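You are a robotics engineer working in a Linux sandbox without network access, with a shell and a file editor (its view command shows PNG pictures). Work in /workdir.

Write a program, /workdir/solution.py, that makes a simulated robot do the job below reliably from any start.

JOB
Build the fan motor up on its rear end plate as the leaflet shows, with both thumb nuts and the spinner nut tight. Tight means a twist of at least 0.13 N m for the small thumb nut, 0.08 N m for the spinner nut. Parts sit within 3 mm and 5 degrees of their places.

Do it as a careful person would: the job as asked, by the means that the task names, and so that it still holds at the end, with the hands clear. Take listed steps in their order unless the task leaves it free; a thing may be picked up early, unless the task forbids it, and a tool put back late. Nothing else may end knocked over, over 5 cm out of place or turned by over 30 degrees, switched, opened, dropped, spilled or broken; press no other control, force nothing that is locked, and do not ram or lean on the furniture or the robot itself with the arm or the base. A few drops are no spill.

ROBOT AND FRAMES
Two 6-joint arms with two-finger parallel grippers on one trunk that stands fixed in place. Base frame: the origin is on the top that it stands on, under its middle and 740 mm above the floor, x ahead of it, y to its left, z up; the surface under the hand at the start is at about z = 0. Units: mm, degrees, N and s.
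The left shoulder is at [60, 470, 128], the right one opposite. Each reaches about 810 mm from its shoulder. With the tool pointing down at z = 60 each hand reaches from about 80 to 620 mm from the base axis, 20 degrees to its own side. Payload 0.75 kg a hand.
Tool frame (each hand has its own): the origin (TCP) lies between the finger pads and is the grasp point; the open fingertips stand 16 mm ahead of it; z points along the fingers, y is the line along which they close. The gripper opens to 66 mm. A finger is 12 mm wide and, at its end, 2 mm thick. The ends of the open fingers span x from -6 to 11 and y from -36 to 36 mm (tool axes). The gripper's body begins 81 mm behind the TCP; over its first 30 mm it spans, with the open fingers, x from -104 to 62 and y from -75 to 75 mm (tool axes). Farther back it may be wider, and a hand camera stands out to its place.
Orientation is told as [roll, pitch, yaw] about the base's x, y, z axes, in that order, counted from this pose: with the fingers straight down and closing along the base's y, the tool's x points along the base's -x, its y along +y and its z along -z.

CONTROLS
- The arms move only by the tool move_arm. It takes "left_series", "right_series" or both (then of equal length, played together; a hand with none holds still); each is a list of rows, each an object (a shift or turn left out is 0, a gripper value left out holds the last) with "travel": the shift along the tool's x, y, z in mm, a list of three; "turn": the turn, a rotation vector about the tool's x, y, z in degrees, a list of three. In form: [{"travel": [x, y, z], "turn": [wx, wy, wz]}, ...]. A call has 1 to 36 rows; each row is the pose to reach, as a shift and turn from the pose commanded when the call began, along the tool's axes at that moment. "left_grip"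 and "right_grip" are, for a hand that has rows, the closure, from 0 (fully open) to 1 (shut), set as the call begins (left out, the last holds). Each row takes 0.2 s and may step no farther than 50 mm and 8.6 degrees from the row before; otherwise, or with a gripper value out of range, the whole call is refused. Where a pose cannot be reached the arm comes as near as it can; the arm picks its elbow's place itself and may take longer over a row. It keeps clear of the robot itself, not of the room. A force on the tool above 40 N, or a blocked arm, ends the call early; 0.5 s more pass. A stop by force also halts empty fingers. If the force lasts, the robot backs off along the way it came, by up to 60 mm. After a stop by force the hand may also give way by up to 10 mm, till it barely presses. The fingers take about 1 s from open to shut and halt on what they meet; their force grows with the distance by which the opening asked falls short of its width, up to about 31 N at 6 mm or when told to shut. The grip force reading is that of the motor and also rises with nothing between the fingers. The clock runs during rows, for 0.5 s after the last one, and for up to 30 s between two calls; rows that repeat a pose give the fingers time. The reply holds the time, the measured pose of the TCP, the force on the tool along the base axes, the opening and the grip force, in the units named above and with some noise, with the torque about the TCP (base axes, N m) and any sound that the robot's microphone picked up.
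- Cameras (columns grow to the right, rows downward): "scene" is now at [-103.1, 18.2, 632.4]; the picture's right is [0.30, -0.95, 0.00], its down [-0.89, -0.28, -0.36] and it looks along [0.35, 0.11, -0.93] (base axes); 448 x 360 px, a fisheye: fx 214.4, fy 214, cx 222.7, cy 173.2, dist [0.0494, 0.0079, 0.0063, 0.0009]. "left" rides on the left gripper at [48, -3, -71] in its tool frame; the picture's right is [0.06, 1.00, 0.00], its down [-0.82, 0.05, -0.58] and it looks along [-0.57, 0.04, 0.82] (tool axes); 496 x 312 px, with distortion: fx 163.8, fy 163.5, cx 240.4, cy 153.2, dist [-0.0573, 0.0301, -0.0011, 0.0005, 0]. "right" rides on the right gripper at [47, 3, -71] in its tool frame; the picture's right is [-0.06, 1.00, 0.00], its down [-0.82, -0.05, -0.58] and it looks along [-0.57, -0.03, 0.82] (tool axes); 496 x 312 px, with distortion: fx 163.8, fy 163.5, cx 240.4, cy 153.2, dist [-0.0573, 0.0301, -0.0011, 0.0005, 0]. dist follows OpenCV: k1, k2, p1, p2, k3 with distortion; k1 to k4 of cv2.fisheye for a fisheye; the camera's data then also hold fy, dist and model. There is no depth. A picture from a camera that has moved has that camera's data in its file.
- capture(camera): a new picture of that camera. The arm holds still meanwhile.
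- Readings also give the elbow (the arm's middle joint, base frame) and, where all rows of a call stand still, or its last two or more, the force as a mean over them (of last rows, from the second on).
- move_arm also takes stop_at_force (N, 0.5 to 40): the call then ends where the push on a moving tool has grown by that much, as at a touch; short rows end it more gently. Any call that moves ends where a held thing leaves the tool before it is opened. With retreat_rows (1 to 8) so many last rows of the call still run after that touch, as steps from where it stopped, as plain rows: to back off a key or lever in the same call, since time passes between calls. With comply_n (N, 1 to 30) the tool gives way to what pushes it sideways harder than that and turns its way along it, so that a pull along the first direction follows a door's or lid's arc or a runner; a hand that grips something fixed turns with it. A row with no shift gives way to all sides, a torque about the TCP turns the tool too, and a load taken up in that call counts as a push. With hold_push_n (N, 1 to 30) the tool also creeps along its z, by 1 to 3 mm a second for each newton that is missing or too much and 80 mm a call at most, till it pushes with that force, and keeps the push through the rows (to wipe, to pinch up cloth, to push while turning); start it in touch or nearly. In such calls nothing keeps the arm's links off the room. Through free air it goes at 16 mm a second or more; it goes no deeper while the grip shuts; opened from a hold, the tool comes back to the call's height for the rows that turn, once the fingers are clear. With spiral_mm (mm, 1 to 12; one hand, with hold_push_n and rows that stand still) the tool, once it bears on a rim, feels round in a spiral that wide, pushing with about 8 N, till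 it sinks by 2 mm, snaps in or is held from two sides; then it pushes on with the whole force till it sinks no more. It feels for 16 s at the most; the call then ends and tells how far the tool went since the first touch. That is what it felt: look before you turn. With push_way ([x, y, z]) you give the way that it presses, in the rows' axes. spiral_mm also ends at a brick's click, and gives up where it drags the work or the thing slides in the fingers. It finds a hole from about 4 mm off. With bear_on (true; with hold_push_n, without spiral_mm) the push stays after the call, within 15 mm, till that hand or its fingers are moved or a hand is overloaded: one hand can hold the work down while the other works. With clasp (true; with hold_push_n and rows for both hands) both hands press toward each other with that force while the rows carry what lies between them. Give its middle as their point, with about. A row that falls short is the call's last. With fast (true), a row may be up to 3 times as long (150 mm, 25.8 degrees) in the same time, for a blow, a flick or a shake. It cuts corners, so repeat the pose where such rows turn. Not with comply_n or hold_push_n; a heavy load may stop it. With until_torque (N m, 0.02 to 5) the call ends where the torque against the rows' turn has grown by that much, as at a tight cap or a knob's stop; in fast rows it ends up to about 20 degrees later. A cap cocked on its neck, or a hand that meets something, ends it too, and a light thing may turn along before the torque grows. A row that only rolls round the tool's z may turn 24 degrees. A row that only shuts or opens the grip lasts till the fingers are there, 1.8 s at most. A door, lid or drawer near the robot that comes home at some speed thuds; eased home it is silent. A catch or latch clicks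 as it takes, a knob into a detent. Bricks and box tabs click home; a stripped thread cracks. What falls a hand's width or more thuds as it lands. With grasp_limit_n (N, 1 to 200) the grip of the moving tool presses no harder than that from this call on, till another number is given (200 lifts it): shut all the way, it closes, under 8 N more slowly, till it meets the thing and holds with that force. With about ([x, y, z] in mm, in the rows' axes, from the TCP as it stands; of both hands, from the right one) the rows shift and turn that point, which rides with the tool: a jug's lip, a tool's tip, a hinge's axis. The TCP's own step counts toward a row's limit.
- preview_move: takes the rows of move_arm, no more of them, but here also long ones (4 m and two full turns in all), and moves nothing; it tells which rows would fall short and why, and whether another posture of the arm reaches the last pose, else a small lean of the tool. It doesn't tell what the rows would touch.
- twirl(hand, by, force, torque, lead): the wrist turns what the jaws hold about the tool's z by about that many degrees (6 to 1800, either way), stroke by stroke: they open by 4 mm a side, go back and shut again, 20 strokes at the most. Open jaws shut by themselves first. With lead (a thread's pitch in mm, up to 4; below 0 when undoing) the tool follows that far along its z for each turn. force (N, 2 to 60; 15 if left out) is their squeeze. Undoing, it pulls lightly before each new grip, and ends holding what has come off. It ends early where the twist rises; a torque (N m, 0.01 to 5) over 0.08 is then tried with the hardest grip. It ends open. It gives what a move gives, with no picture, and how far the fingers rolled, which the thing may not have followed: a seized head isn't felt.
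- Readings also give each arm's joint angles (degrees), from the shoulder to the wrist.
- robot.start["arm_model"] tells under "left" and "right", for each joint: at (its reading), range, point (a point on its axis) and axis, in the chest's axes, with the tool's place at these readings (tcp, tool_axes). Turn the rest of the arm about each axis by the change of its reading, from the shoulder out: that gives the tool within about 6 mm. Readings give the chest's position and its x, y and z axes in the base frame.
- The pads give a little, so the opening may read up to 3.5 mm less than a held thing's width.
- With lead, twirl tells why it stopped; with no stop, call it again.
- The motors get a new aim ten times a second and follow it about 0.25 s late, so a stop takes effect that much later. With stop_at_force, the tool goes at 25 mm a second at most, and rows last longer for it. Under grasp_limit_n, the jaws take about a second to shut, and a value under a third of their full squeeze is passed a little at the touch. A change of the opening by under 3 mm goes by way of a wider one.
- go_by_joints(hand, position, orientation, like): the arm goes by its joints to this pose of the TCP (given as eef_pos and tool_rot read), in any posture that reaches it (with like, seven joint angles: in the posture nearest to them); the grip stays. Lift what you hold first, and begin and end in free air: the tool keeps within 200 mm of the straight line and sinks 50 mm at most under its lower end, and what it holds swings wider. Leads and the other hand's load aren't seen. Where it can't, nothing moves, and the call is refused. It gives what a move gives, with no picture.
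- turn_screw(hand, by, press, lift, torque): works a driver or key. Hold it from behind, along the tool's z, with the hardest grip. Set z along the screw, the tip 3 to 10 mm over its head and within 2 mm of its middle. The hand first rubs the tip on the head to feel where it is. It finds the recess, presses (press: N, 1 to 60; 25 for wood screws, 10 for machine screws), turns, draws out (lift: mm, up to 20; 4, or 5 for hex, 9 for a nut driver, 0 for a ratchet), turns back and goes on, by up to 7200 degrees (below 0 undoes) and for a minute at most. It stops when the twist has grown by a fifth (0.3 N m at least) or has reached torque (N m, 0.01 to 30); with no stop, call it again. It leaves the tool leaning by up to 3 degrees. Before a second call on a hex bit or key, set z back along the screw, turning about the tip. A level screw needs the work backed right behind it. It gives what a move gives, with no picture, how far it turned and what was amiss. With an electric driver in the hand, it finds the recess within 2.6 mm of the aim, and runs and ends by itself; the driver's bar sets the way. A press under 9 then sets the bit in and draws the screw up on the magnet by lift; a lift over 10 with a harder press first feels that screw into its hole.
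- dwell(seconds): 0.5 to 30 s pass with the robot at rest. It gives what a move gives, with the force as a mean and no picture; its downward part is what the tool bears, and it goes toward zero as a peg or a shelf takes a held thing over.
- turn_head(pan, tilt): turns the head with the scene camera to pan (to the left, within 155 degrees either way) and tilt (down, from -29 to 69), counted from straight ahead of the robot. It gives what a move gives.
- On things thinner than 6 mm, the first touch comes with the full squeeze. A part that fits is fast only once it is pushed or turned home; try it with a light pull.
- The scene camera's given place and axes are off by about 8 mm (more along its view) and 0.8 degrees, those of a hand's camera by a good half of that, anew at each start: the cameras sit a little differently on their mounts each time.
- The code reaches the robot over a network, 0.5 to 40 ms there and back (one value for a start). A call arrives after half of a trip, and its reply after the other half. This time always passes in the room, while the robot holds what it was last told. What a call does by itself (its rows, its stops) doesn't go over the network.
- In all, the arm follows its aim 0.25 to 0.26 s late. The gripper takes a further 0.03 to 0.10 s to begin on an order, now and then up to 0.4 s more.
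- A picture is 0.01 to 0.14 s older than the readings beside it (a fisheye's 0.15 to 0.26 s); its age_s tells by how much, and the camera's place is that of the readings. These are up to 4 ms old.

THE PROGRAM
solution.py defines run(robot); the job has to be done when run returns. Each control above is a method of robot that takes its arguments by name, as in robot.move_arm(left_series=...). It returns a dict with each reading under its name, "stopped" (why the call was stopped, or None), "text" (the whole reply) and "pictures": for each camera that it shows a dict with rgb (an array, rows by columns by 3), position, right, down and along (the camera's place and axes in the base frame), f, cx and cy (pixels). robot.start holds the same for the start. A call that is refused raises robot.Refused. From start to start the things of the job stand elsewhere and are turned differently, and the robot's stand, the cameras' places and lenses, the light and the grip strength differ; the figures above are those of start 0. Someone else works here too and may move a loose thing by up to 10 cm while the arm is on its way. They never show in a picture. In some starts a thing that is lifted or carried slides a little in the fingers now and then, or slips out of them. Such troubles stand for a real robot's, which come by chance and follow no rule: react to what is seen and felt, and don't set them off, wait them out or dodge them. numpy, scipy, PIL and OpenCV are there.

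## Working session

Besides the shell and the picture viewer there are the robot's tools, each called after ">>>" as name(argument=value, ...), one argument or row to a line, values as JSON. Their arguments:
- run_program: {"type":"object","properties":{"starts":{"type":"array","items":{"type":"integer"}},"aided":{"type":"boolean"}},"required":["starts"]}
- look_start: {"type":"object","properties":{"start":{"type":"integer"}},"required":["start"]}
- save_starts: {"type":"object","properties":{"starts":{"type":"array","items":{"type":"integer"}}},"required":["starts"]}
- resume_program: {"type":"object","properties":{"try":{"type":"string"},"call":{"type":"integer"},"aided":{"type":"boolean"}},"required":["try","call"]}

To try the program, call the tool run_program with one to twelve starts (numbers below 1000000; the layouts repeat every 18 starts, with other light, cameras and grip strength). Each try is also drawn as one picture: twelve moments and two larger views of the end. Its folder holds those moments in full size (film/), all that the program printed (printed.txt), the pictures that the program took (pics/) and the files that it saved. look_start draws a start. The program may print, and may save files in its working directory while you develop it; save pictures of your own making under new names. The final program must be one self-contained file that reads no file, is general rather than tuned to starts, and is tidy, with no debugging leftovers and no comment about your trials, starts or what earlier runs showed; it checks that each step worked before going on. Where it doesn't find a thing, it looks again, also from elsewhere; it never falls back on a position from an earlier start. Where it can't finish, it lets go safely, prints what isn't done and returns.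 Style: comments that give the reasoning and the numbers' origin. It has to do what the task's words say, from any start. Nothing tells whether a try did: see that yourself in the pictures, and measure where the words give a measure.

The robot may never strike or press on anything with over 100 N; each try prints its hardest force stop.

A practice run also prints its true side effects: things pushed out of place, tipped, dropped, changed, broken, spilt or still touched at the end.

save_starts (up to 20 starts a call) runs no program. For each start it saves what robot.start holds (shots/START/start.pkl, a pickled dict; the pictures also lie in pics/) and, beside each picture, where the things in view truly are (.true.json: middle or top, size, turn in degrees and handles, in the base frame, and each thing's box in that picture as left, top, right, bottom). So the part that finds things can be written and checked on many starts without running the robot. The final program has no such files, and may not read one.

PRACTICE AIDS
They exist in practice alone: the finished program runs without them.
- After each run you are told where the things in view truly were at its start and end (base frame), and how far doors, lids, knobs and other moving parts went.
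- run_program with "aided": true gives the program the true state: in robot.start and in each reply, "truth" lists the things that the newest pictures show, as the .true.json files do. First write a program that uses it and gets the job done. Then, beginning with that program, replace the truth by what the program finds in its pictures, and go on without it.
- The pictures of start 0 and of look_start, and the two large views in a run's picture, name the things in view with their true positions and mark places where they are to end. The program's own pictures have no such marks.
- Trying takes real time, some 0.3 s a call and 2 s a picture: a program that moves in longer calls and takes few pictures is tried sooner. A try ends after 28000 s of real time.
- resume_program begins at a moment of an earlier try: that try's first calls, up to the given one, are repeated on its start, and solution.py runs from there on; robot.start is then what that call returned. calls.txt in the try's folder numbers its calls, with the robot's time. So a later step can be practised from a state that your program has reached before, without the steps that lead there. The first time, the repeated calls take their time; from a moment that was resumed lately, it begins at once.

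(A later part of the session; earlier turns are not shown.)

```bash
cd /workdir && cat src/e_shapes.py src/f_edges.py src/g_parts.py
```

```text
# -------------------------------------------------------------------- shapes

def circle(centre, radius, height, spacing):
    """Points round a level circle, with their tangents."""
    angles = np.linspace(0, 2 * np.pi, max(8, int(2 * np.pi * radius / spacing)), endpoint=False)
    c, s, level = np.cos(angles), np.sin(angles), np.zeros(len(angles))
    return np.c_[centre[0] + radius * c, centre[1] + radius * s, level + height, -s, c, level]


def line(a, b, spacing):
    """Points along a straight line, with their tangents."""
    a, b = np.array(a, float), np.array(b, float)
    length = np.linalg.norm(b - a)
    count = max(1, int(length / spacing))
    return np.c_[a + (b - a) * (np.arange(count)[:, None] + 0.5) / count, np.tile((b - a) / length, (count, 1))]


class Solid:
    """A convex body, bounded by planes, with upright round holes (x, y, diameter) through it."""

    def __init__(self, normals, offsets, holes=()):
        self.normals, self.offsets, self.holes = normals, offsets, holes

    def blocks(self, eye, points):
        """Which points this body hides from the eye. It counts 0.4 mm smaller, so that its own surface shows."""
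        ways = points - eye
        room, rate = self.offsets - 0.4 - self.normals @ eye, ways @ self.normals.T
        with np.errstate(divide="ignore", invalid="ignore"):
            crossing = room / rate
        enter = np.where(rate < 0, crossing, 0).max(1).clip(0, 1)
        leave = np.where(rate >= 0, crossing, 1).min(1).clip(0, 1)
        blocked = enter < leave
        for *centre, diameter in self.holes:
            off = [np.linalg.norm(eye[:2] + t[:, None] * ways[:, :2] - centre, axis=1) for t in (enter, leave)]
            blocked &= np.maximum(*off) > diameter / 2 + 0.4
        return blocked

    def edges(self, eye, spacing):
        return []

    def frame(self):
        """Edges and side lines, as seen from far off."""
        return self.edges(np.array([1e3, 0, 0]), 4.0) + self.edges(np.array([0, 1e3, 0]), 4.0)


def hull(points):
    planes = np.unique(ConvexHull(points).equations.round(4), axis=0)
    return planes[:, :3], -planes[:, 3]


class Prism(Solid):
    """An upright cylinder, or, given a corner radius, a rounded box. Rings are circles that show on its top."""

    def __init__(self, width, bottom, top, at=(0, 0), holes=(), rings=(), corner=None, length=None):
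        self.bottom, self.top, self.at, self.rings = bottom, top, np.array(at, float), rings
        self.corner = width / 2 if corner is None else corner
        self.flats = np.array([width, length or width]) / 2 - self.corner
        sides = circle((0, 0), 1, 0, 2 * np.pi / 24.5)[:, :3]
        offsets = abs(sides[:, :2]) @ self.flats + self.corner + sides[:, :2] @ self.at
        super().__init__(np.vstack([sides, UP, -UP]), np.r_[offsets, top, -bottom], holes)

    def edges(self, eye, spacing):
        found = [circle(self.at, ring / 2, self.top, spacing) for ring in self.rings]
        for height in (self.top, self.bottom):
            rim = circle(self.at, self.corner, height, spacing)
            rim[:, :2] += np.sign(rim[:, :2] - self.at + 1e-6) * self.flats
            found += [rim] + [circle(hole, hole[2] / 2, height, spacing) for hole in self.holes]
            if self.flats.any():
                (x, y), r = self.flats, self.corner
                shift = np.r_[self.at, height]
                found += [line(shift + [s * (x + r), -y, 0], shift + [s * (x + r), y, 0], spacing) for s in (-1, 1)]
                found += [line(shift + [-x, s * (y + r), 0], shift + [x, s * (y + r), 0], spacing) for s in (-1, 1)]
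        away = eye[:2] - self.at
        distance = np.linalg.norm(away)
        if not self.flats.any() and distance > self.corner:
            # The outline of a cylinder's side: where the lines of sight graze it.
            steep = np.hypot(distance, eye[2] - self.top) / distance
            for sign in (-1, 1):
                angle = np.arctan2(away[1], away[0]) + sign * np.arccos(self.corner / distance)
                x, y = self.at + self.corner * np.array([np.cos(angle), np.sin(angle)])
                found.append(line((x, y, self.bottom), (x, y, self.top), spacing * steep))
        return found


class Blades(Prism):
    """The disc that fan blades sweep: it hides things and is in the way, but has no edges to be seen."""

    def edges(self, eye, spacing):
        return []

    def frame(self):
        return [circle(self.at, self.corner * part, z, 4.0) for part in (1, 0.75, 0.5) for z in (self.bottom, self.top)]


class Dome(Solid):
    """The upper half of an upright spheroid."""

    def __init__(self, width, bottom, top):
        self.top = top
        self.radii, self.centre = np.array([width / 2, width / 2, top - bottom]), bottom * UP
        rings = [circle((0, 0), np.cos(tilt), np.sin(tilt), 0.4)[:, :3] for tilt in (0, 0.4, 0.8, 1.2)]
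        super().__init__(*hull(np.vstack(rings + [UP]) * self.radii + self.centre))

    def edges(self, eye, spacing):
        # Scaled to a unit ball, its outline is the circle where the lines of sight graze it.
        eye = (eye - self.centre) / self.radii
        distance = np.linalg.norm(eye)
        axes = Rotation.align_vectors(eye, UP)[0].as_matrix()
        outline = circle((0, 0), np.sqrt(1 - distance**-2), 1 / distance, spacing / self.radii[0])
        points, tangents = outline[:, :3] @ axes.T, outline[:, 3:] @ axes.T
        return [np.c_[points * self.radii + self.centre, tangents * self.radii / self.radii[0]][points[:, 2] > 0]]


class Thing:
    """A thing of some kind at a place: the middle of its foot, and its axes."""

    def __init__(self, kind, position, axes=None):
        self.kind, self.shape, self.position = kind, kind.shape, np.array(position, float)
        self.axes = np.eye(3) if axes is None else axes

    def within(self, origin, axes):
        """The thing as told in another frame."""
        return Thing(self.kind, (self.position - origin) @ axes, axes.T @ self.axes)

    def out_of(self, origin, axes):
        """The thing, so far told in another frame, as told in the base frame."""
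        return Thing(self.kind, origin + axes @ self.position, axes @ self.axes)

    def cloud(self):
        """Points on its surface, about 5 mm apart."""
        return np.vstack([edge for solid in self.shape for edge in solid.frame()])[:, :3] @ self.axes.T + self.position

    def at(self, x=0.0, y=0.0, z=0.0):
        return self.position + self.axes @ [x, y, z]

    def yaw(self):
        return np.degrees(np.arctan2(self.axes[1, 0], self.axes[0, 0]))

    def tilt(self):
        return np.degrees(np.arccos(np.clip(self.axes[2, 2], -1, 1)))

    def hides(self, eye, points):
        eye, points = (eye - self.position) @ self.axes, (points - self.position) @ self.axes
        return np.any([solid.blocks(eye, points) for solid in self.shape], axis=0)

    def edges(self, view, others=()):
        """The points of its edges that a view shows, about 1.5 pixels apart, with their tangents."""
        eye = (view.position - self.position) @ self.axes
        spacing = 1.5 * np.linalg.norm(eye) / view.matrix[0, 0]
        found = np.vstack([edge for solid in self.shape for edge in solid.edges(eye, spacing)])
        points, tangents = found[:, :3] @ self.axes.T + self.position, found[:, 3:] @ self.axes.T
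        shown = view.shows(points)
        for thing in (self, *others):
            if shown.any():
                shown[shown] = ~thing.hides(view.position, points[shown])
        return points[shown], tangents[shown]


# -------------------------------------------------------------- edge fitting

def edge_pixels(view, points, tangents):
    """Where edge points show in a view, and the picture direction across each edge."""
    pixels = view.project(points)
    along = view.project(points + 0.1 * tangents) - pixels
    along /= np.linalg.norm(along, axis=1, keepdims=True) + 1e-9
    return pixels, along[:, ::-1] * [-1, 1]


def edge_strength(view, pixels, normals):
    """Contrast across the given directions, less that along them, in grey levels per pixel."""
    xx, xy, yy = np.moveaxis(sample(view.tensor(), pixels), -1, 0)
    nx, ny = normals[..., 0], normals[..., 1]
    return np.sqrt(np.maximum((xx - yy) * (nx * nx - ny * ny) + 4 * xy * nx * ny, 0))


def nearest_edges(view, pixels, normals, reach):
    """For each point the signed distance to the best edge within reach, and that edge's strength."""
    steps = np.arange(-np.ceil(reach) - 1, np.ceil(reach) + 1.1)
    # The tensor is read at whole pixels along one axis, since interpolation would flatten the peaks.
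    major = np.argmax(abs(normals), axis=1)
    index = np.arange(len(pixels))
    slope = normals[index, major]
    offsets = ((np.round(pixels[index, major]) - pixels[index, major])[:, None] + steps) / slope[:, None]
    profile = edge_strength(view, pixels[:, None] + offsets[..., None] * normals[:, None], normals[:, None])
    before, middle, after = profile[:, :-2], profile[:, 1:-1], profile[:, 2:]
    peak = (middle >= before) & (middle > after)
    shift = 0.5 * (before - after) / np.minimum(before - 2 * middle + after, -1e-6)
    distance = offsets[:, 1:-1] + np.clip(shift, -0.5, 0.5) / slope[:, None]
    merit = np.where(peak & (abs(distance) <= reach), np.sqrt(middle) * np.exp(-(distance / reach)**2), 0)
    best = merit.argmax(1)
    return distance[index, best], np.where(merit[index, best] > 0, middle[index, best], 0)


def fit(thing, views, spread, others=(), frame=None, reaches=(2.5, 1.8, 1.3, 1.0, 1.0)):
    """Moves a thing till its edges lie on those of the pictures.

    spread tells how far it may shift (mm) and turn (degrees) along the axes of the frame.
    Returns the moved thing and the share of its edge points that found an edge."""
    frame = np.eye(3) if frame is None else frame
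    spread, change, moved, share = np.maximum(spread, 1e-3), np.zeros(6), thing, 0.0
    for reach in reaches:
        rows, distances, strengths = [np.zeros((0, 6))], [[]], [[]]
        for view in views:
            points, tangents = moved.edges(view, others)
            if len(points):
                pixels, normals = edge_pixels(view, points, tangents)
                distance, strength = nearest_edges(view, pixels, normals, reach)
                slope = ((view.project(points + 0.01 * frame.T[:, None]) - pixels) * normals).sum(2).T / 0.01
                rows.append(np.c_[slope, np.radians(np.cross((points - moved.position) @ frame, slope))])
                distances.append(distance)
                strengths.append(strength)
        rows, distance, strength = np.vstack(rows), np.concatenate(distances), np.concatenate(strengths)
        step = np.zeros(6)
        for _ in range(4):
            # Half a pixel of error for each point, as neighbours share theirs; faint edges count less.
            weight = strength**2 / (strength**2 + 36) / (1 + ((distance - rows @ step) / (0.4 * reach))**2) / 0.25
            step = np.linalg.solve(rows.T @ (rows * weight[:, None]) + np.diag(spread**-2),
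                                   rows.T @ (weight * distance) - change / spread**2)
        change += step
        moved = Thing(thing.kind, thing.position + frame @ change[:3], turn(frame @ change[3:]) @ thing.axes)
        share = ((strength > 2.5) & (abs(distance - rows @ step) < 0.7)).sum() / max(len(distance), 12)
    return moved, share


def search(thing, views, radius, turns=((0, 0, 0),), others=(), heights=(0,)):
    """Tries the thing at level shifts up to the radius, at the given turns about its own axes and heights.

    Returns the best and its score (0 to 1)."""
    pixel = min(np.linalg.norm(view.position - thing.position) / view.matrix[0, 0] for view in views)
    steps = np.arange(-np.ceil(radius / pixel), np.ceil(radius / pixel) + 1) * pixel
    shifts = np.array([(x, y, z) for x in steps for y in steps for z in heights if np.hypot(x, y) <= radius])
    best = (thing, 0.0)
    for vector in turns:
        turned = Thing(thing.kind, thing.position, thing.axes @ turn(vector))
        total, count = np.zeros(len(shifts)), 0
        for view in views:
            points, tangents = (each[::max(1, len(each) // 120)] for each in turned.edges(view, others))
            if len(points):
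                normals = edge_pixels(view, points, tangents)[1]
                strength = edge_strength(view, view.project(points + shifts[:, None]), normals)
                total += (strength / (strength + 6)).sum(1)
                count += len(points)
        score = total.max() / max(count, 12)
        if score > best[1]:
            best = (Thing(thing.kind, thing.position + shifts[total.argmax()], turned.axes), score)
    return best


# --------------------------------------------------------------------- parts

@dataclass(eq=False)
class Kind:
    """What the parts of one kind have in common. Sizes and colours are measured from pictures of them."""
    name: str
    shape: list             # solids, standing on z = 0
    rings: tuple            # a height, and the diameters of circles there that show from above
    paint: tuple            # diameter and height of a circle on which it has its colour
    colour: tuple           # logarithms of red / green, blue / green and brightness, against the table's
    colour_spread: tuple
    width: float = 0.0      # where it is gripped
    grip: float = 0.0       # the fingertips above its foot
    feet: tuple = (0.0,)    # heights at which it may lie
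    square: bool = False

    @property
    def height(self):
        return max(solid.top for solid in self.shape)

    @property
    def large(self):
        return self.height > 25 or self.width > 25


def ring(width, height, bore, rings=()):
    return [Prism(width, 0, height, holes=[(0, 0, bore)], rings=rings)]


CENTRE = (0.0, 0.0)
STUDS = [(22.75, -22.75), (-22.75, 22.75)]
VENTS = [(19.05, 19.05, 9.7), (-19.05, -19.05, 9.7)]
PLATE_LEVEL = 30.0          # the rear end plate's top above the table: the fixture's z = 0
STUD_TOP = 70.0
RAIL = 17.0                 # the wooden rests that bearings and washers lie on

FIXTURE = Kind("rear end plate",
               [Prism(58, -4, 0, corner=6.4, holes=VENTS + [(0, 0, 9.3)]), Prism(25.3, 0, 2.6, holes=[(0, 0, 21.2)]),
                Prism(73.4, -PLATE_LEVEL, -18.2, corner=4, length=111.7)]
               + [Prism(5, 0, STUD_TOP, at=stud) for stud in STUDS]
               + [Prism(8, -18.2, -18.1, at=(x, y)) for x in (-28.9, 28.9) for y in (-49, 49)],
               (3, (24, 9.3)), (36, 0), (-0.1, 0.19, 0.42), (0.06, 0.07, 0.25), feet=(PLATE_LEVEL,))
BEARING = Kind("bearing", ring(22, 7, 8, rings=(17.6, 12.2)),
               (7, (22, 12.2)), (15, 7), (-0.08, 0.17, -0.25), (0.06, 0.07, 0.3), 22, 3.8, (RAIL, 0))
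SLEEVE = Kind("sleeve", ring(11.9, 16, 6.4),
              (16, (11.9, 6.4)), (9, 14), (-0.09, 0.16, 0.23), (0.06, 0.07, 0.25), 12, 10)
STATOR = Kind("stator", [Prism(58, 8, 28, corner=6.6, holes=[(*stud, 8) for stud in STUDS] + [(0, 0, 32.3)]),
                         Prism(49, 28, 34.5, holes=[(0, 0, 34.4)]), Prism(49, 0, 8, holes=[(0, 0, 34.4)])],
              (33, (49, 34.4)), (42, 34), (0.38, -0.26, -0.36), (0.12, 0.12, 0.3), 58, 15, square=True)
ROTOR = Kind("rotor", [Prism(7, 0, 26), Prism(30, 26, 45), Prism(7, 45, 91.5), Prism(5.3, 91.5, 127)],
             (45, (30,)), (20, 45), (-0.09, 0.17, 0.1), (0.06, 0.07, 0.3), 7, 82)
SPACER = Kind("red spacer", ring(13.8, 12.5, 7.8),
              (13, (13.8, 7.8)), (10.5, 11), (0.7, 0.1, -0.33), (0.22, 0.1, 0.3), 14, 6)
PLATE = Kind("front end plate", [Prism(58, 0, 4, corner=6.4, holes=[(*stud, 6.2) for stud in STUDS] + VENTS + [(0, 0, 9.6)]),
                                 Prism(25.4, 4, 7.3, holes=[(0, 0, 9.6)])],
             (7.3, (25.4, 9.6)), (36, 4), (-0.12, 0.18, 0.38), (0.06, 0.07, 0.25), 58, -0.3, (1.7, 8.7, 16.7), square=True)
WASHER = Kind("washer", ring(14.4, 2.3, 7),
              (3, (14.4, 7)), (10.7, 2), (0.0, 0.07, -0.5), (0.1, 0.1, 0.25), 14.5, -1.5, (RAIL, 0))
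NUT = Kind("thumb nut", ring(16.5, 14, 6.5),
           (13, (16.5, 6.5)), (11.5, 13), (0.02, -0.4, 0.1), (0.12, 0.16, 0.4), 16.5, 6)
COLLAR = Kind("blue collar", ring(17.8, 8.3, 6.2),
              (9, (17.8, 6.2)), (12, 8), (-0.38, 0.59, -0.03), (0.14, 0.14, 0.3), 18, 2.5)
IMPELLER = Kind("impeller", ring(28, 21.5, 7.5) + [Blades(120, 0, 12)],
                (20, (28, 7.5)), (20, 21), (-0.75, 0.21, -0.04), (0.22, 0.1, 0.3), 28, 17)
SPINNER = Kind("spinner nut", [Prism(23.4, 0, 10), Dome(22.3, 10, 23.3)],
               (9, (23.4,)), (14, 18), (-0.05, 0.16, -0.86), (0.08, 0.08, 0.28), 23.5, 3.5)
KINDS = [FIXTURE, STATOR, IMPELLER, ROTOR, PLATE, SPINNER, BEARING, COLLAR, SPACER, NUT, WASHER, SLEEVE]


@dataclass(eq=False)
class Step:
    """One part's place on the rear end plate. Heights are those of its foot, and add up from the parts' sizes."""
    kind: Kind
    at: tuple
    seat: float         # where it ends
    entries: tuple      # where, on its way down, it meets a post or a hole
    thread: float = 0.0     # how far above its seat it rests before it is screwed down


SHAFT_TOP = 118.5
STEPS = [Step(BEARING, CENTRE, 0, (3,)),
         *[Step(SLEEVE, stud, 0, (STUD_TOP,)) for stud in STUDS],
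         Step(STATOR, CENTRE, 8, (STUD_TOP - 8,)),
         Step(ROTOR, CENTRE, -8.7, (19,)),
         Step(SPACER, CENTRE, 36.3, (SHAFT_TOP,)),
         Step(BEARING, CENTRE, 49, (SHAFT_TOP,)),
         *[Step(SLEEVE, stud, 36, (STUD_TOP,)) for stud in STUDS],
         Step(PLATE, CENTRE, 52, (SHAFT_TOP + 2, STUD_TOP)),
         *[Step(WASHER, stud, 56.3, (STUD_TOP + 1,)) for stud in STUDS],
         *[Step(NUT, stud, 59, (STUD_TOP,), 6.3) for stud in STUDS],
         Step(COLLAR, CENTRE, 79.5, (SHAFT_TOP,)),
         Step(IMPELLER, CENTRE, 88.7, (SHAFT_TOP,)),
         Step(SPINNER, CENTRE, 111, (SHAFT_TOP,), 6.0)]
```

```bash
cd /workdir && cat src/h_arm.py src/i_room.py src/j_find.py src/k_bench.py
```

```text
# ---------------------------------------------------------------------- arms

# Friction holds each joint back by about this much (degrees) on its way.
SLACK = np.array([0.27, 0.55, 0.45, 0.3, 0.12, 0.27])
STRAIGHTEST = 26.0          # the elbow's reading; at 11 degrees the arm is stretched out


class Trouble(Exception):
    """A step did not work."""


class Arm:
    """Moves one arm by the true pose of its fingertips, making up for friction and sag."""

    def __init__(self, robot, side):
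        self.robot, self.side, self.errors = robot, side, Errors(side)
        self.lead = np.zeros(6)         # how far each joint's command is ahead of the joint
        self.held = None                # the thing in the fingers, told in the frame of their tips
        self.read(robot.start)

    def read(self, reply):
        roll, pitch, yaw = reply[self.side + "_tool_rot"]
        self.q = inverse(self.side, np.array(reply[self.side + "_eef_pos"]), tool_axes(yaw, pitch, roll))
        position, self.axes = self.errors.tool(self.q)
        self.tip = position + self.axes @ TIP
        self.opening = reply[self.side + "_grip_width"]
        self.reply = reply
        return reply

    def joints(self, tip, axes):
        return self.errors.joints(tip - axes @ TIP, axes)

    def reaches(self, tip, axes):
        """Whether the pose can be had with the elbow still bent and the wrist clear of its stops."""
        q = self.joints(tip, axes)
        return STRAIGHTEST < q[2] < 168 and abs(q[3]) < 80 and 15 < q[4] < 122 and abs(q[5]) < 165

    def leaned(self, tip, axes):
        """These axes, leaning away from the shoulder as far as it takes to reach the point."""
        outward = (tip - shoulder(self.side)) * [1, 1, 0]
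        hinge = np.cross(outward, UP) / np.linalg.norm(outward)
        for angle in range(0, 42, 2):
            if self.joints(tip, turn(angle * hinge) @ axes)[2] > STRAIGHTEST:
                break
        return turn(angle * hinge) @ axes

    def command(self, q, lead):
        """The commanded pose that leaves the joints at q; the shoulder and elbow sag by half a degree."""
        return forward(self.side, q + lead - np.array([0, 0.45, 0.45, 0, 0, 0]) * gravity(self.side, q))

    def rows(self, poses):
        start, start_axes = self.command(self.q, self.lead)
        return [{"travel": ((position - start) @ start_axes).tolist(),
                 "turn": (turn_between(start_axes, axes) @ start_axes).tolist()} for position, axes in poses]

    def send(self, rows, opening=None, **options):
        options[self.side + "_series"] = rows
        if opening is not None:
            options[self.side + "_grip"] = float(np.clip(1 - opening / FULL_OPENING, 0, 1))
        self.read(self.robot.move_arm(**options))
        if self.reply["stopped"]:
            self.lead = np.zeros(6)     # a stop sets the command to where the arm is
            if not {"spiral_mm", "until_torque"} & set(options):
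                raise Trouble(self.reply["stopped"])

    def follow(self, path, **options):
        """Goes through a list of joint angles, each joint's command leading by its friction."""
        for first in range(0, len(path), 36):
            lead, start, last, poses = self.lead, self.q, self.q, []
            for q in path[first:first + 36]:
                lead, last = np.where(abs(q - last) > 0.03, np.sign(q - last) * SLACK, lead), q
                poses.append(self.command(q, lead))
            self.send(self.rows(poses), **options)
            # Where a joint stops is partly chance, so only half of its miss is put down to the command.
            blame = np.where(abs(last - start) > 0.3, 0.5, 0)
            self.lead = np.clip(lead - (1 - blame) * (self.q - last), -2 * SLACK, 2 * SLACK)

    def path(self, poses, step=35.0):
        """Joint angles along straight lines through the poses (tip, axes), a row apart."""
        path, tip, axes = [], self.tip, self.axes
        for next_tip, next_axes in poses:
            turning = turn_between(axes, next_axes)
            if abs(turning[2]) > 60:
                # The wrist has stops, so a wide turn goes the way that its joint can.
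                rolled = (self.joints(next_tip, next_axes) - self.joints(tip, axes))[5] * SIGN[self.side]
                if rolled * turning[2] < 0:
                    turning = turning * (1 - 360 / np.linalg.norm(turning))
            count = int(max(1, np.ceil(np.linalg.norm(next_tip - tip) / step), np.ceil(np.linalg.norm(turning) / 6.5)))
            path += [self.joints(tip + (next_tip - tip) * i / count, turn(turning * i / count) @ axes)
                     for i in range(1, count + 1)]
            tip, axes = next_tip, next_axes
        return path

    def go(self, *poses, step=35.0, rest=1, **options):
        path = self.path(poses, step)
        self.follow(path + path[-1:] * rest, **options)
        if np.linalg.norm(self.tip - poses[-1][0]) > 15:
            self.lead = np.zeros(6)
            raise Trouble(f"the {self.side} hand fell short of its pose")

    def rest(self, rows=2, **options):
        self.send([{"travel": [0, 0, 0]}] * rows, **options)

    def roll(self, angle, pace=24.0, wait=0, **options):
        """Turns the hand about its own axis, clockwise as seen from above, after waiting for some rows."""
        count = int(np.ceil(abs(angle) / pace))
        steps = [0] * wait + [angle * i / count for i in range(1, count + 1)] + [angle]
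        self.send([{"turn": [0, 0, float(step)]} for step in steps], **options)

    def settle(self, tip, axes, tolerance=0.7, tries=5, rise=7.0):
        """Comes down onto a pose. Joints that stick cannot be nudged, so a miss means a new approach."""
        goal = self.joints(tip, axes)
        above = self.joints(tip + rise * UP, axes)
        way = np.where([0, 1, 1, 0, 1, 0], np.sign(goal - above), 1)
        # Joints that the descent does not move are backed off by enough to take up their slack.
        above = goal - way * np.maximum(abs(goal - above), [0.2, 0.4, 0.4, 0.6, 0.4, 0.8])
        for attempt in range(tries):
            poses = [self.command(above, -way * SLACK)] * 2
            poses += [self.command(goal + (above - goal) * left, way * SLACK) for left in (0.75, 0.5, 0.25, 0, 0)]
            self.send(self.rows(poses))
            self.lead = way * SLACK - (self.q - goal) * (0.5 if attempt else 0.3)
            off = self.tip - tip
            if np.hypot(off[0], off[1]) < tolerance and abs(off[2]) < 2 * tolerance:
                break
        return off

    def downward(self):
        """The way straight down, along the commanded tool's axes."""
        start, axes = self.command(self.q, self.lead)
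        way = (self.command(self.joints(self.tip - 30 * UP, self.axes), self.lead)[0] - start) @ axes
        return way / np.linalg.norm(way)

    def press(self, newtons, distance=0.0, **options):
        """Sinks straight down till the tool bears on something with that force, or for about that distance."""
        # Through free air it goes 2 to 3 mm a row.
        self.rest(int(np.clip(distance / 2.3 + 2, 2, 36)), hold_push_n=newtons, push_way=self.downward().tolist(), **options)

    def ease(self):
        """Takes the push off after a press, which leaves the command about 11 mm below the hand."""
        if not self.reply["stopped"]:
            self.send([{"travel": (-8 * self.downward()).tolist()}])
        self.lead = np.zeros(6)

    def carried(self):
        return self.held.out_of(self.tip, self.axes)

    def pose_for(self, foot, axes):
        """The hand's pose with these axes that puts the held thing's foot at a point."""
        return foot - axes @ self.held.position, axes

    def look(self):
        picture = self.robot.capture(camera=self.side)["pictures"][self.side]
        return View(picture, self.errors, self.q, self.opening)


# ---------------------------------------------------------------- clearances

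def box(x, y, z):
    return hull(np.array([(a, b, c) for a in x for b in y for c in z], float))


# The hand's outline, counted from the middle between the fingertips. A finger (y from its pad) is
# measured from pictures; the body is as the robot's data give it.
FINGER = hull(np.array([(x, y, z) for xs, ys, z in [((-6, 6), (0, 2), 0.5), ((-18, 13), (3, 18), -35),
                                                    ((-28, 26), (5, 28), -58), ((-28, 26), (5, 28), -96)]
                        for x in xs for y in ys], float))
BODY = [box((-30, 26), (-76, 76), (-150, -88)), box((-108, 0), (-30, 30), (-160, -94)),
        box((20, 66), (-15, 15), (-105, -88)), box((41, 66), (-15, 15), (-105, -70)),
        box((-40, 40), (-40, 40), (-260, -120))]


def clearance(tip, axes, opening, cloud):
    """How near the hand comes to a cloud of points (below 0: it would hit one)."""
    local = (cloud - tip) @ axes
    local = local[(abs(local[:, :2]) < 150).all(1) & (local[:, 2] < 40)]
    if not len(local):
        return 40.0
    mirrored = np.c_[local[:, 0], abs(local[:, 1]) - opening / 2, local[:, 2]]
    return min(40.0, *[(points @ normals.T - offsets).max(1).min()
                       for points, (normals, offsets) in [(mirrored, FINGER)] + [(local, body) for body in BODY]])


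def post(x, y, radius, top):
    return np.vstack([circle((x, y), radius, z, 10.0)[:, :3] for z in np.arange(top, 0, -15.0)])


# The robot's own mast and the feet of its arms.
OWN_PARTS = np.vstack([post(0, 0, 60, 12), post(0, 0, 45, 45), post(0, 0, 30, 450)]
                      + [post(60, y, 110, 20) for y in (-470, 470)]
                      + [post(60, y, 60, 170) for y in (-470, 470)])


# ------------------------------------------------------------ finding things

CELL = 1.25         # mm for each cell of a map of the table


class Patch:
    """A rectangle of the table, as a grid of cells, and what a set of views shows of it."""

    def __init__(self, views, low, high):
        self.views, self.low = views, np.array(low, float)
        self.size = np.int32(np.ceil((np.array(high) - low) / CELL / 8)) * 8
        self._edges = {}

    def place(self, cells):
        return self.low + np.array(cells) * CELL

    def flattened(self, view, height):
        """The view's picture laid on a level: its cells, their colours, and how finely the view shows each."""
        reach = 1.3 * (view.position[2] - height)
        first, last = (np.int32(np.clip((view.position[:2] + way * reach - self.low) / CELL / 8, 0, self.size // 8)) * 8
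                       for way in (-1, 1))
        if (last - first).min() < 16:
            return None
        xs, ys = (self.low[i] + (np.arange(first[i], last[i], 4) + 1.5) * CELL for i in (0, 1))
        points = np.stack(np.broadcast_arrays(xs[:, None], ys, height), axis=-1)
        pixels = cv2.resize(np.float32(view.project(points)), None, fx=4, fy=4)
        ranges = np.linalg.norm(points - view.position, axis=-1)
        fineness = (view.position[2] - height) * view.matrix[0, 0] / ranges**2 * (ranges < 1.6 * reach / 1.3)
        free = cv2.erode(cv2.remap(view.free(), pixels, None, cv2.INTER_NEAREST), np.ones((5, 5), np.uint8))
        return ((slice(first[0], last[0]), slice(first[1], last[1])),
                cv2.remap(np.float32(view.rgb), pixels, None, cv2.INTER_CUBIC),
                cv2.resize(np.float32(fineness), None, fx=4, fy=4) * (free > 0))

    def edges(self, height):
        """Edges that the views agree on at a level, as complex numbers: their size tells how clear an
        edge is (up to 1), their angle is twice that of its normal."""
        if height not in self._edges:
            total, weights = np.zeros(self.size, np.complex64), np.full(self.size, 0.02, np.float32)
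            for cells, rgb, fineness in filter(None, (self.flattened(view, height) for view in self.views)):
                gx, gy = (cv2.Scharr(rgb, -1, *order, scale=1 / 32) for order in ((0, 1), (1, 0)))
                mean = np.full((1, 3), 1 / 3, np.float32)
                edge = cv2.transform(gx * gx - gy * gy, mean) + 2j * cv2.transform(gx * gy, mean)
                contrast = np.sqrt(abs(edge)) + 1e-3
                total[cells] += edge / (contrast * (contrast + 6 * CELL * fineness)) * fineness**3
                weights[cells] += fineness**3
            self._edges[height] = total / weights
        return self._edges[height]

    def rings(self, height, diameters, count):
        """The places where these concentric circles fit best at a level, with their scores."""
        half = int(max(diameters) / 2 / CELL) + 3
        offsets = (np.arange(-half, half + 1)[:, None] + 1j * np.arange(-half, half + 1)) * CELL
        band = sum(np.exp(-((abs(offsets) - diameter / 2) / 0.8)**2) / diameter**0.5 for diameter in diameters)
        kernel, edges = band / band.sum() * np.exp(2j * np.angle(offsets)), self.edges(height)
        score = sum(cv2.filter2D(np.ascontiguousarray(part(edges)), -1, np.float32(part(kernel)))
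                    for part in (np.real, np.imag))
        peaks = np.argwhere((score == cv2.dilate(score, np.ones((9, 9), np.uint8))) & (score > 0.05))
        peaks = peaks[np.argsort(-score[tuple(peaks.T)])[:count]]
        return [(self.place(peak), score[tuple(peak)]) for peak in peaks]


def nearest_views(views, thing, count):
    """The views that show the thing's top from nearest."""
    rim = circle(CENTRE, 12, thing.kind.rings[0], 10.0)[:, :3] @ thing.axes.T + thing.position
    showing = [view for view in views if view.shows(rim).all()]
    return sorted(showing, key=lambda view: np.linalg.norm(view.position - rim[0]))[:count]


def colour_misfit(thing, views):
    """How many of its kind's spreads the thing's colour is off."""
    diameter, height = thing.kind.paint
    points = circle(CENTRE, diameter / 2, height, 2.0)[:, :3] @ thing.axes.T + thing.position
    # 8 grey levels are added, so that the grain in dark things does not make a colour.
    red, green, blue = np.median([np.log((sample(view.rgb, view.project(points)).mean(0) + 8) / (view.table_colour() + 8))
                                  for view in views], axis=0)
    colour = np.array([red - green, blue - green, (red + green + blue) / 3])
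    return np.linalg.norm((colour - thing.kind.colour) / thing.kind.colour_spread)


def covers(thing, points, margin=0.0):
    """Whether points lie over or under the thing."""
    local = (np.asarray(points)[..., :2] - thing.position[:2]) @ thing.axes[:2, :2]
    return np.any([(local @ solid.normals[:-2, :2].T < solid.offsets[:-2] + margin).all(-1)
                   for solid in thing.shape if isinstance(solid, Prism)], axis=0)


def settle_on_edges(thing, views, others):
    """Fits a thing that is known to within a few millimetres. Returns it with the share of edges found."""
    kind, lean = thing.kind, 0
    if kind.square:
        thing = search(thing, views[:3], 2, [(0, 0, yaw) for yaw in range(0, 90, 6)], others)[0]
    if kind is PLATE:
        # It is wide and flat, and may lie aslant on other things.
        leans = [(x, y, 0) for x in range(-21, 22, 7) for y in range(-21, 22, 7) if np.hypot(x, y) < 23]
        thing, lean = search(thing, views[:4], 3, leans, others, range(-6, 7, 2))[0], 4
    if kind.square or kind is FIXTURE:
        yaws = (0, 90) if kind.square else range(-6, 7, 2)
        thing = fit(thing, views, [2, 2, 1.5, lean, lean, 4], others, reaches=(2, 1.5))[0]
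        thing = search(thing, views, 1, [(0, 0, yaw) for yaw in yaws], others)[0]
    return fit(thing, views, [2, 2, 1.5, lean, lean, 3], others, reaches=(1.5, 1, 1))


def sightings(patch, kind, others):
    """Things of a kind that a patch may show, clear of the others, each with its merit."""
    level, diameters = kind.rings
    for foot in kind.feet:
        for place, _ in patch.rings(foot + level, diameters, 6 if kind.large else 30):
            thing = Thing(kind, (*place, foot))
            if any(covers(other, place) for other in others):
                continue
            views = nearest_views(patch.views, thing, 6)
            if len(views) >= 2 and colour_misfit(thing, views) < 3.6:
                near = [other for other in others if np.linalg.norm(other.position[:2] - place) < 110]
                thing, share = settle_on_edges(thing, views, near)
                # Real parts show half their edges or more; a colour one spread off weighs like 3 % of them.
                yield thing, share - 0.03 * colour_misfit(thing, views)**2


def find(patch, wanted, known, fixed):
    """The best matches for a list of kinds, from the patch or among the known things, with their merits."""
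    found = {}
    # Large things go first, since their holes and rims look like small rings.
    for group in [[kind] for kind in KINDS if kind.large] + [[kind for kind in KINDS if not kind.large]]:
        candidates = {thing: merit for thing, merit in known.items() if thing.kind in group}
        for kind in group:
            if sum(thing.kind is kind and merit > 0.5 for thing, merit in known.items()) < wanted.count(kind):
                candidates.update(sightings(patch, kind, fixed + list(found)))
        for thing in sorted(candidates, key=candidates.get, reverse=True):
            if (candidates[thing] > 0.28 and not any(covers(other, thing.position, 2) for other in found)
                    and sum(other.kind is thing.kind for other in found) < wanted.count(thing.kind)):
                found[thing] = candidates[thing]
    return found


def across_rail(views, thing):
    """The direction (degrees) across the rail that a thing lies on, from the edges next to it."""
    patch = Patch(views, thing.position[:2] - 20, thing.position[:2] + 20)
    distance = np.linalg.norm(patch.place(np.moveaxis(np.indices(patch.size), 0, -1)) - thing.position[:2], axis=-1)
    return np.angle(patch.edges(RAIL)[(distance > 9) & (distance < 17)].mean(), deg=True) / 2


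def blade_gap(view, impeller):
    """The direction (degrees) of a gap between the impeller's five blades."""
    points = circle(CENTRE, 52, 6, 2.0)[:, :3] + impeller.position
    points = points[view.shows(points)]
    red, green, _ = np.log(sample(view.rgb, view.project(points)) + 8.0).T
    angles = np.arctan2(*(points - impeller.position).T[1::-1])
    # The blades are blue-green, and nothing under them is.
    return np.angle((np.exp(5j * angles) * (red - green - np.mean(red - green))).sum(), deg=True) / 5


# ------------------------------------------------------------------ planning

TABLE = np.array([[-40.0, -440.0], [620.0, 600.0]])     # the corners of what the hands can reach of it
WORK_YAW = -45.0        # against the rear plate: the fingers then open across the line of studs and shaft


def mid_table(tip):
    """The nearest point where the hand can turn, clear of the mast, the leaflet and the arms' feet."""
    return np.clip(tip, [200, -320, 0], [380, 320, 500])


@dataclass
class Grasp:
    arm: Arm
    axes: np.ndarray
    opening: float
    direct: bool        # whether the part can go onto the motor in this grip
    room: float
    merit: float


class Bench:
    """What is known to stand where, and the ways of the hands among it."""

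    def __init__(self):
        self.wanted = [step.kind for step in STEPS]     # the kinds that are still loose
        self.loose = {}                 # the parts found of them, with their merits
        self.built = []                 # the rear end plate and the parts on it
        self.tall = np.zeros((0, 3))    # spots on high things, such as the leaflets
        self.clutter = np.zeros((0, 2))     # edges of low things, such as the wooden rests

    def place_of(self, step):
        return Thing(step.kind, self.built[0].at(*step.at, step.seat), self.built[0].axes)

    def things(self, without=None):
        return [thing for thing in self.built + list(self.loose) if thing is not without]

    def obstacles(self, without=None):
        return np.vstack([OWN_PARTS, self.tall] + [thing.cloud() for thing in self.things(without)])

    def note_tall(self, points):
        for thing in self.things():
            points = points[~covers(thing, points, 12)]
        points = points[points[:, 2] > 30]
        # A spot with no neighbours is a mismatch.
        self.tall = points[KDTree(points).query_ball_point(points, 30, return_length=True) >= 3]

    def note_clutter(self, patch):
        # The table's grain stays under 0.3.
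        edges = np.max([abs(patch.edges(level)) for level in (9, RAIL, 26)], axis=0)
        points = patch.place(np.argwhere(edges[::2, ::2] > 0.4) * 2)
        for thing in self.loose:
            points = points[~covers(thing, points, 10 if thing.kind.large else 6)]
        inside = ((self.clutter >= patch.low) & (self.clutter < patch.place(patch.size))).all(1)
        self.clutter = np.vstack([self.clutter[~inside], points])

    def missing(self, view):
        """The loose parts that a view should show well, and does not."""
        gone = []
        for thing in self.loose:
            if np.linalg.norm(view.position - thing.position) < 320 and nearest_views([view], thing, 1):
                others = [other for other in self.things(thing) if np.linalg.norm(other.position - thing.position) < 200]
                # Parts that are there score 0.4 or more, the bare table 0.3 at most.
                if (len(thing.edges(view, others)[0]) > 0.7 * len(thing.edges(view)[0])
                        and search(thing, [view], 5, others=others)[1] < 0.33):
                    gone.append(thing)
        return gone

    def carry_height(self, arm):
        """A height at which the fingertips, and what hangs below them, pass over all parts."""
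        hang = arm.held.kind.grip + 0.3 * np.ptp(arm.held.cloud()[:, 0]) / 2 if arm.held else 0
        return max([170] + [thing.position[2] + thing.kind.height + 16 + hang for thing in self.things()])

    def room_at(self, arm, thing, axes, opening, obstacles):
        """How clear the hand stays as it comes to a part and grips it; None where it cannot get there."""
        tip, above = thing.at(z=thing.kind.grip), thing.at(z=thing.kind.height + 22)
        wrist, foot = (tip - axes[:, 2] * HAND)[:2], shoulder(arm.side)[:2]
        # The forearm, some 70 mm wide, must pass the mast, and the hand's body the low things.
        if (not arm.reaches(tip, axes) or np.linalg.norm(np.linspace(foot, wrist, 40), axis=1).min() < 78
                or (tip + BODY_CORNERS @ axes.T)[:, 2].min() < 32):
            return None
        high = np.r_[tip[:2], 180]
        poses = [(tip, opening), (tip, thing.kind.width), (above, min(FULL_OPENING, thing.kind.width + 36))]
        poses += [(point, FULL_OPENING) for point in np.linspace(high, mid_table(high), 3)]
        return min(clearance(point, arm.leaned(point, axes), width, obstacles) for point, width in poses)

    def grasps(self, arm, thing, yaws, pitches, obstacles):
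        kind = thing.kind
        obstacles = obstacles[np.linalg.norm(obstacles[:, :2] - thing.position[:2], axis=1) < 280]
        clutter = self.clutter[np.linalg.norm(self.clutter - thing.position[:2], axis=1) < 60] - thing.position[:2]
        for yaw in yaws:
            for pitch in pitches:
                axes = thing.axes @ tool_axes(yaw - thing.yaw(), pitch)
                for gap in (16, 9):
                    opening = min(FULL_OPENING, kind.width + gap)
                    room = self.room_at(arm, thing, axes, opening, obstacles)
                    if room is None:
                        break
                    along, across = abs(clutter @ about_z(yaw)[:2, :2]).T
                    under = ((along < 10) & (across > kind.width / 2) & (across < opening / 2 + 8)).sum()
                    lowest = thing.at(z=kind.grip)[2] - abs(axes[2, 1]) * opening / 2 - abs(axes[2, 0]) * 6
                    direct = arm.side == "left" and pitch == 0
                    # Room counts up to 9 mm; clutter under the fingers, a detour and an odd pose count against it.
                    merit = (min(room, 9) + 0.03 * room - 0.25 * under - 0.15 * abs(pitch) - 4 * (not direct) - 2 * (gap < 16)
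                             + 2 * min(lowest, 0) - abs(arm.joints(thing.position, axes)[5]) / 120)
                    yield Grasp(arm, axes, opening, direct, room, merit)
                    if room > 7:
                        break

    def spots(self, thing):
        """Free places on the table, in easy reach of the left hand and away from the motor: the best first."""
        places = np.array([(x, y) for x in range(110, 430, 15) for y in range(-100, 400, 15)], float)
        reach = np.linalg.norm(places - shoulder("left")[:2], axis=1)
        places = places[(reach > 240) & (reach < 540)]
        radius = np.linalg.norm(thing.cloud()[:, :2] - thing.position[:2], axis=1).max()
        room = KDTree(np.vstack([self.obstacles(thing)[:, :2], self.clutter])).query(places)[0] - radius
        near = np.maximum(0, 150 - np.linalg.norm(places - self.built[0].position[:2], axis=1))
        merit = np.minimum(room, 40) - 0.3 * near - 0.02 * np.linalg.norm(places - thing.position[:2], axis=1)
        return [places[i] for i in np.argsort(-merit) if room[i] > 4]
```

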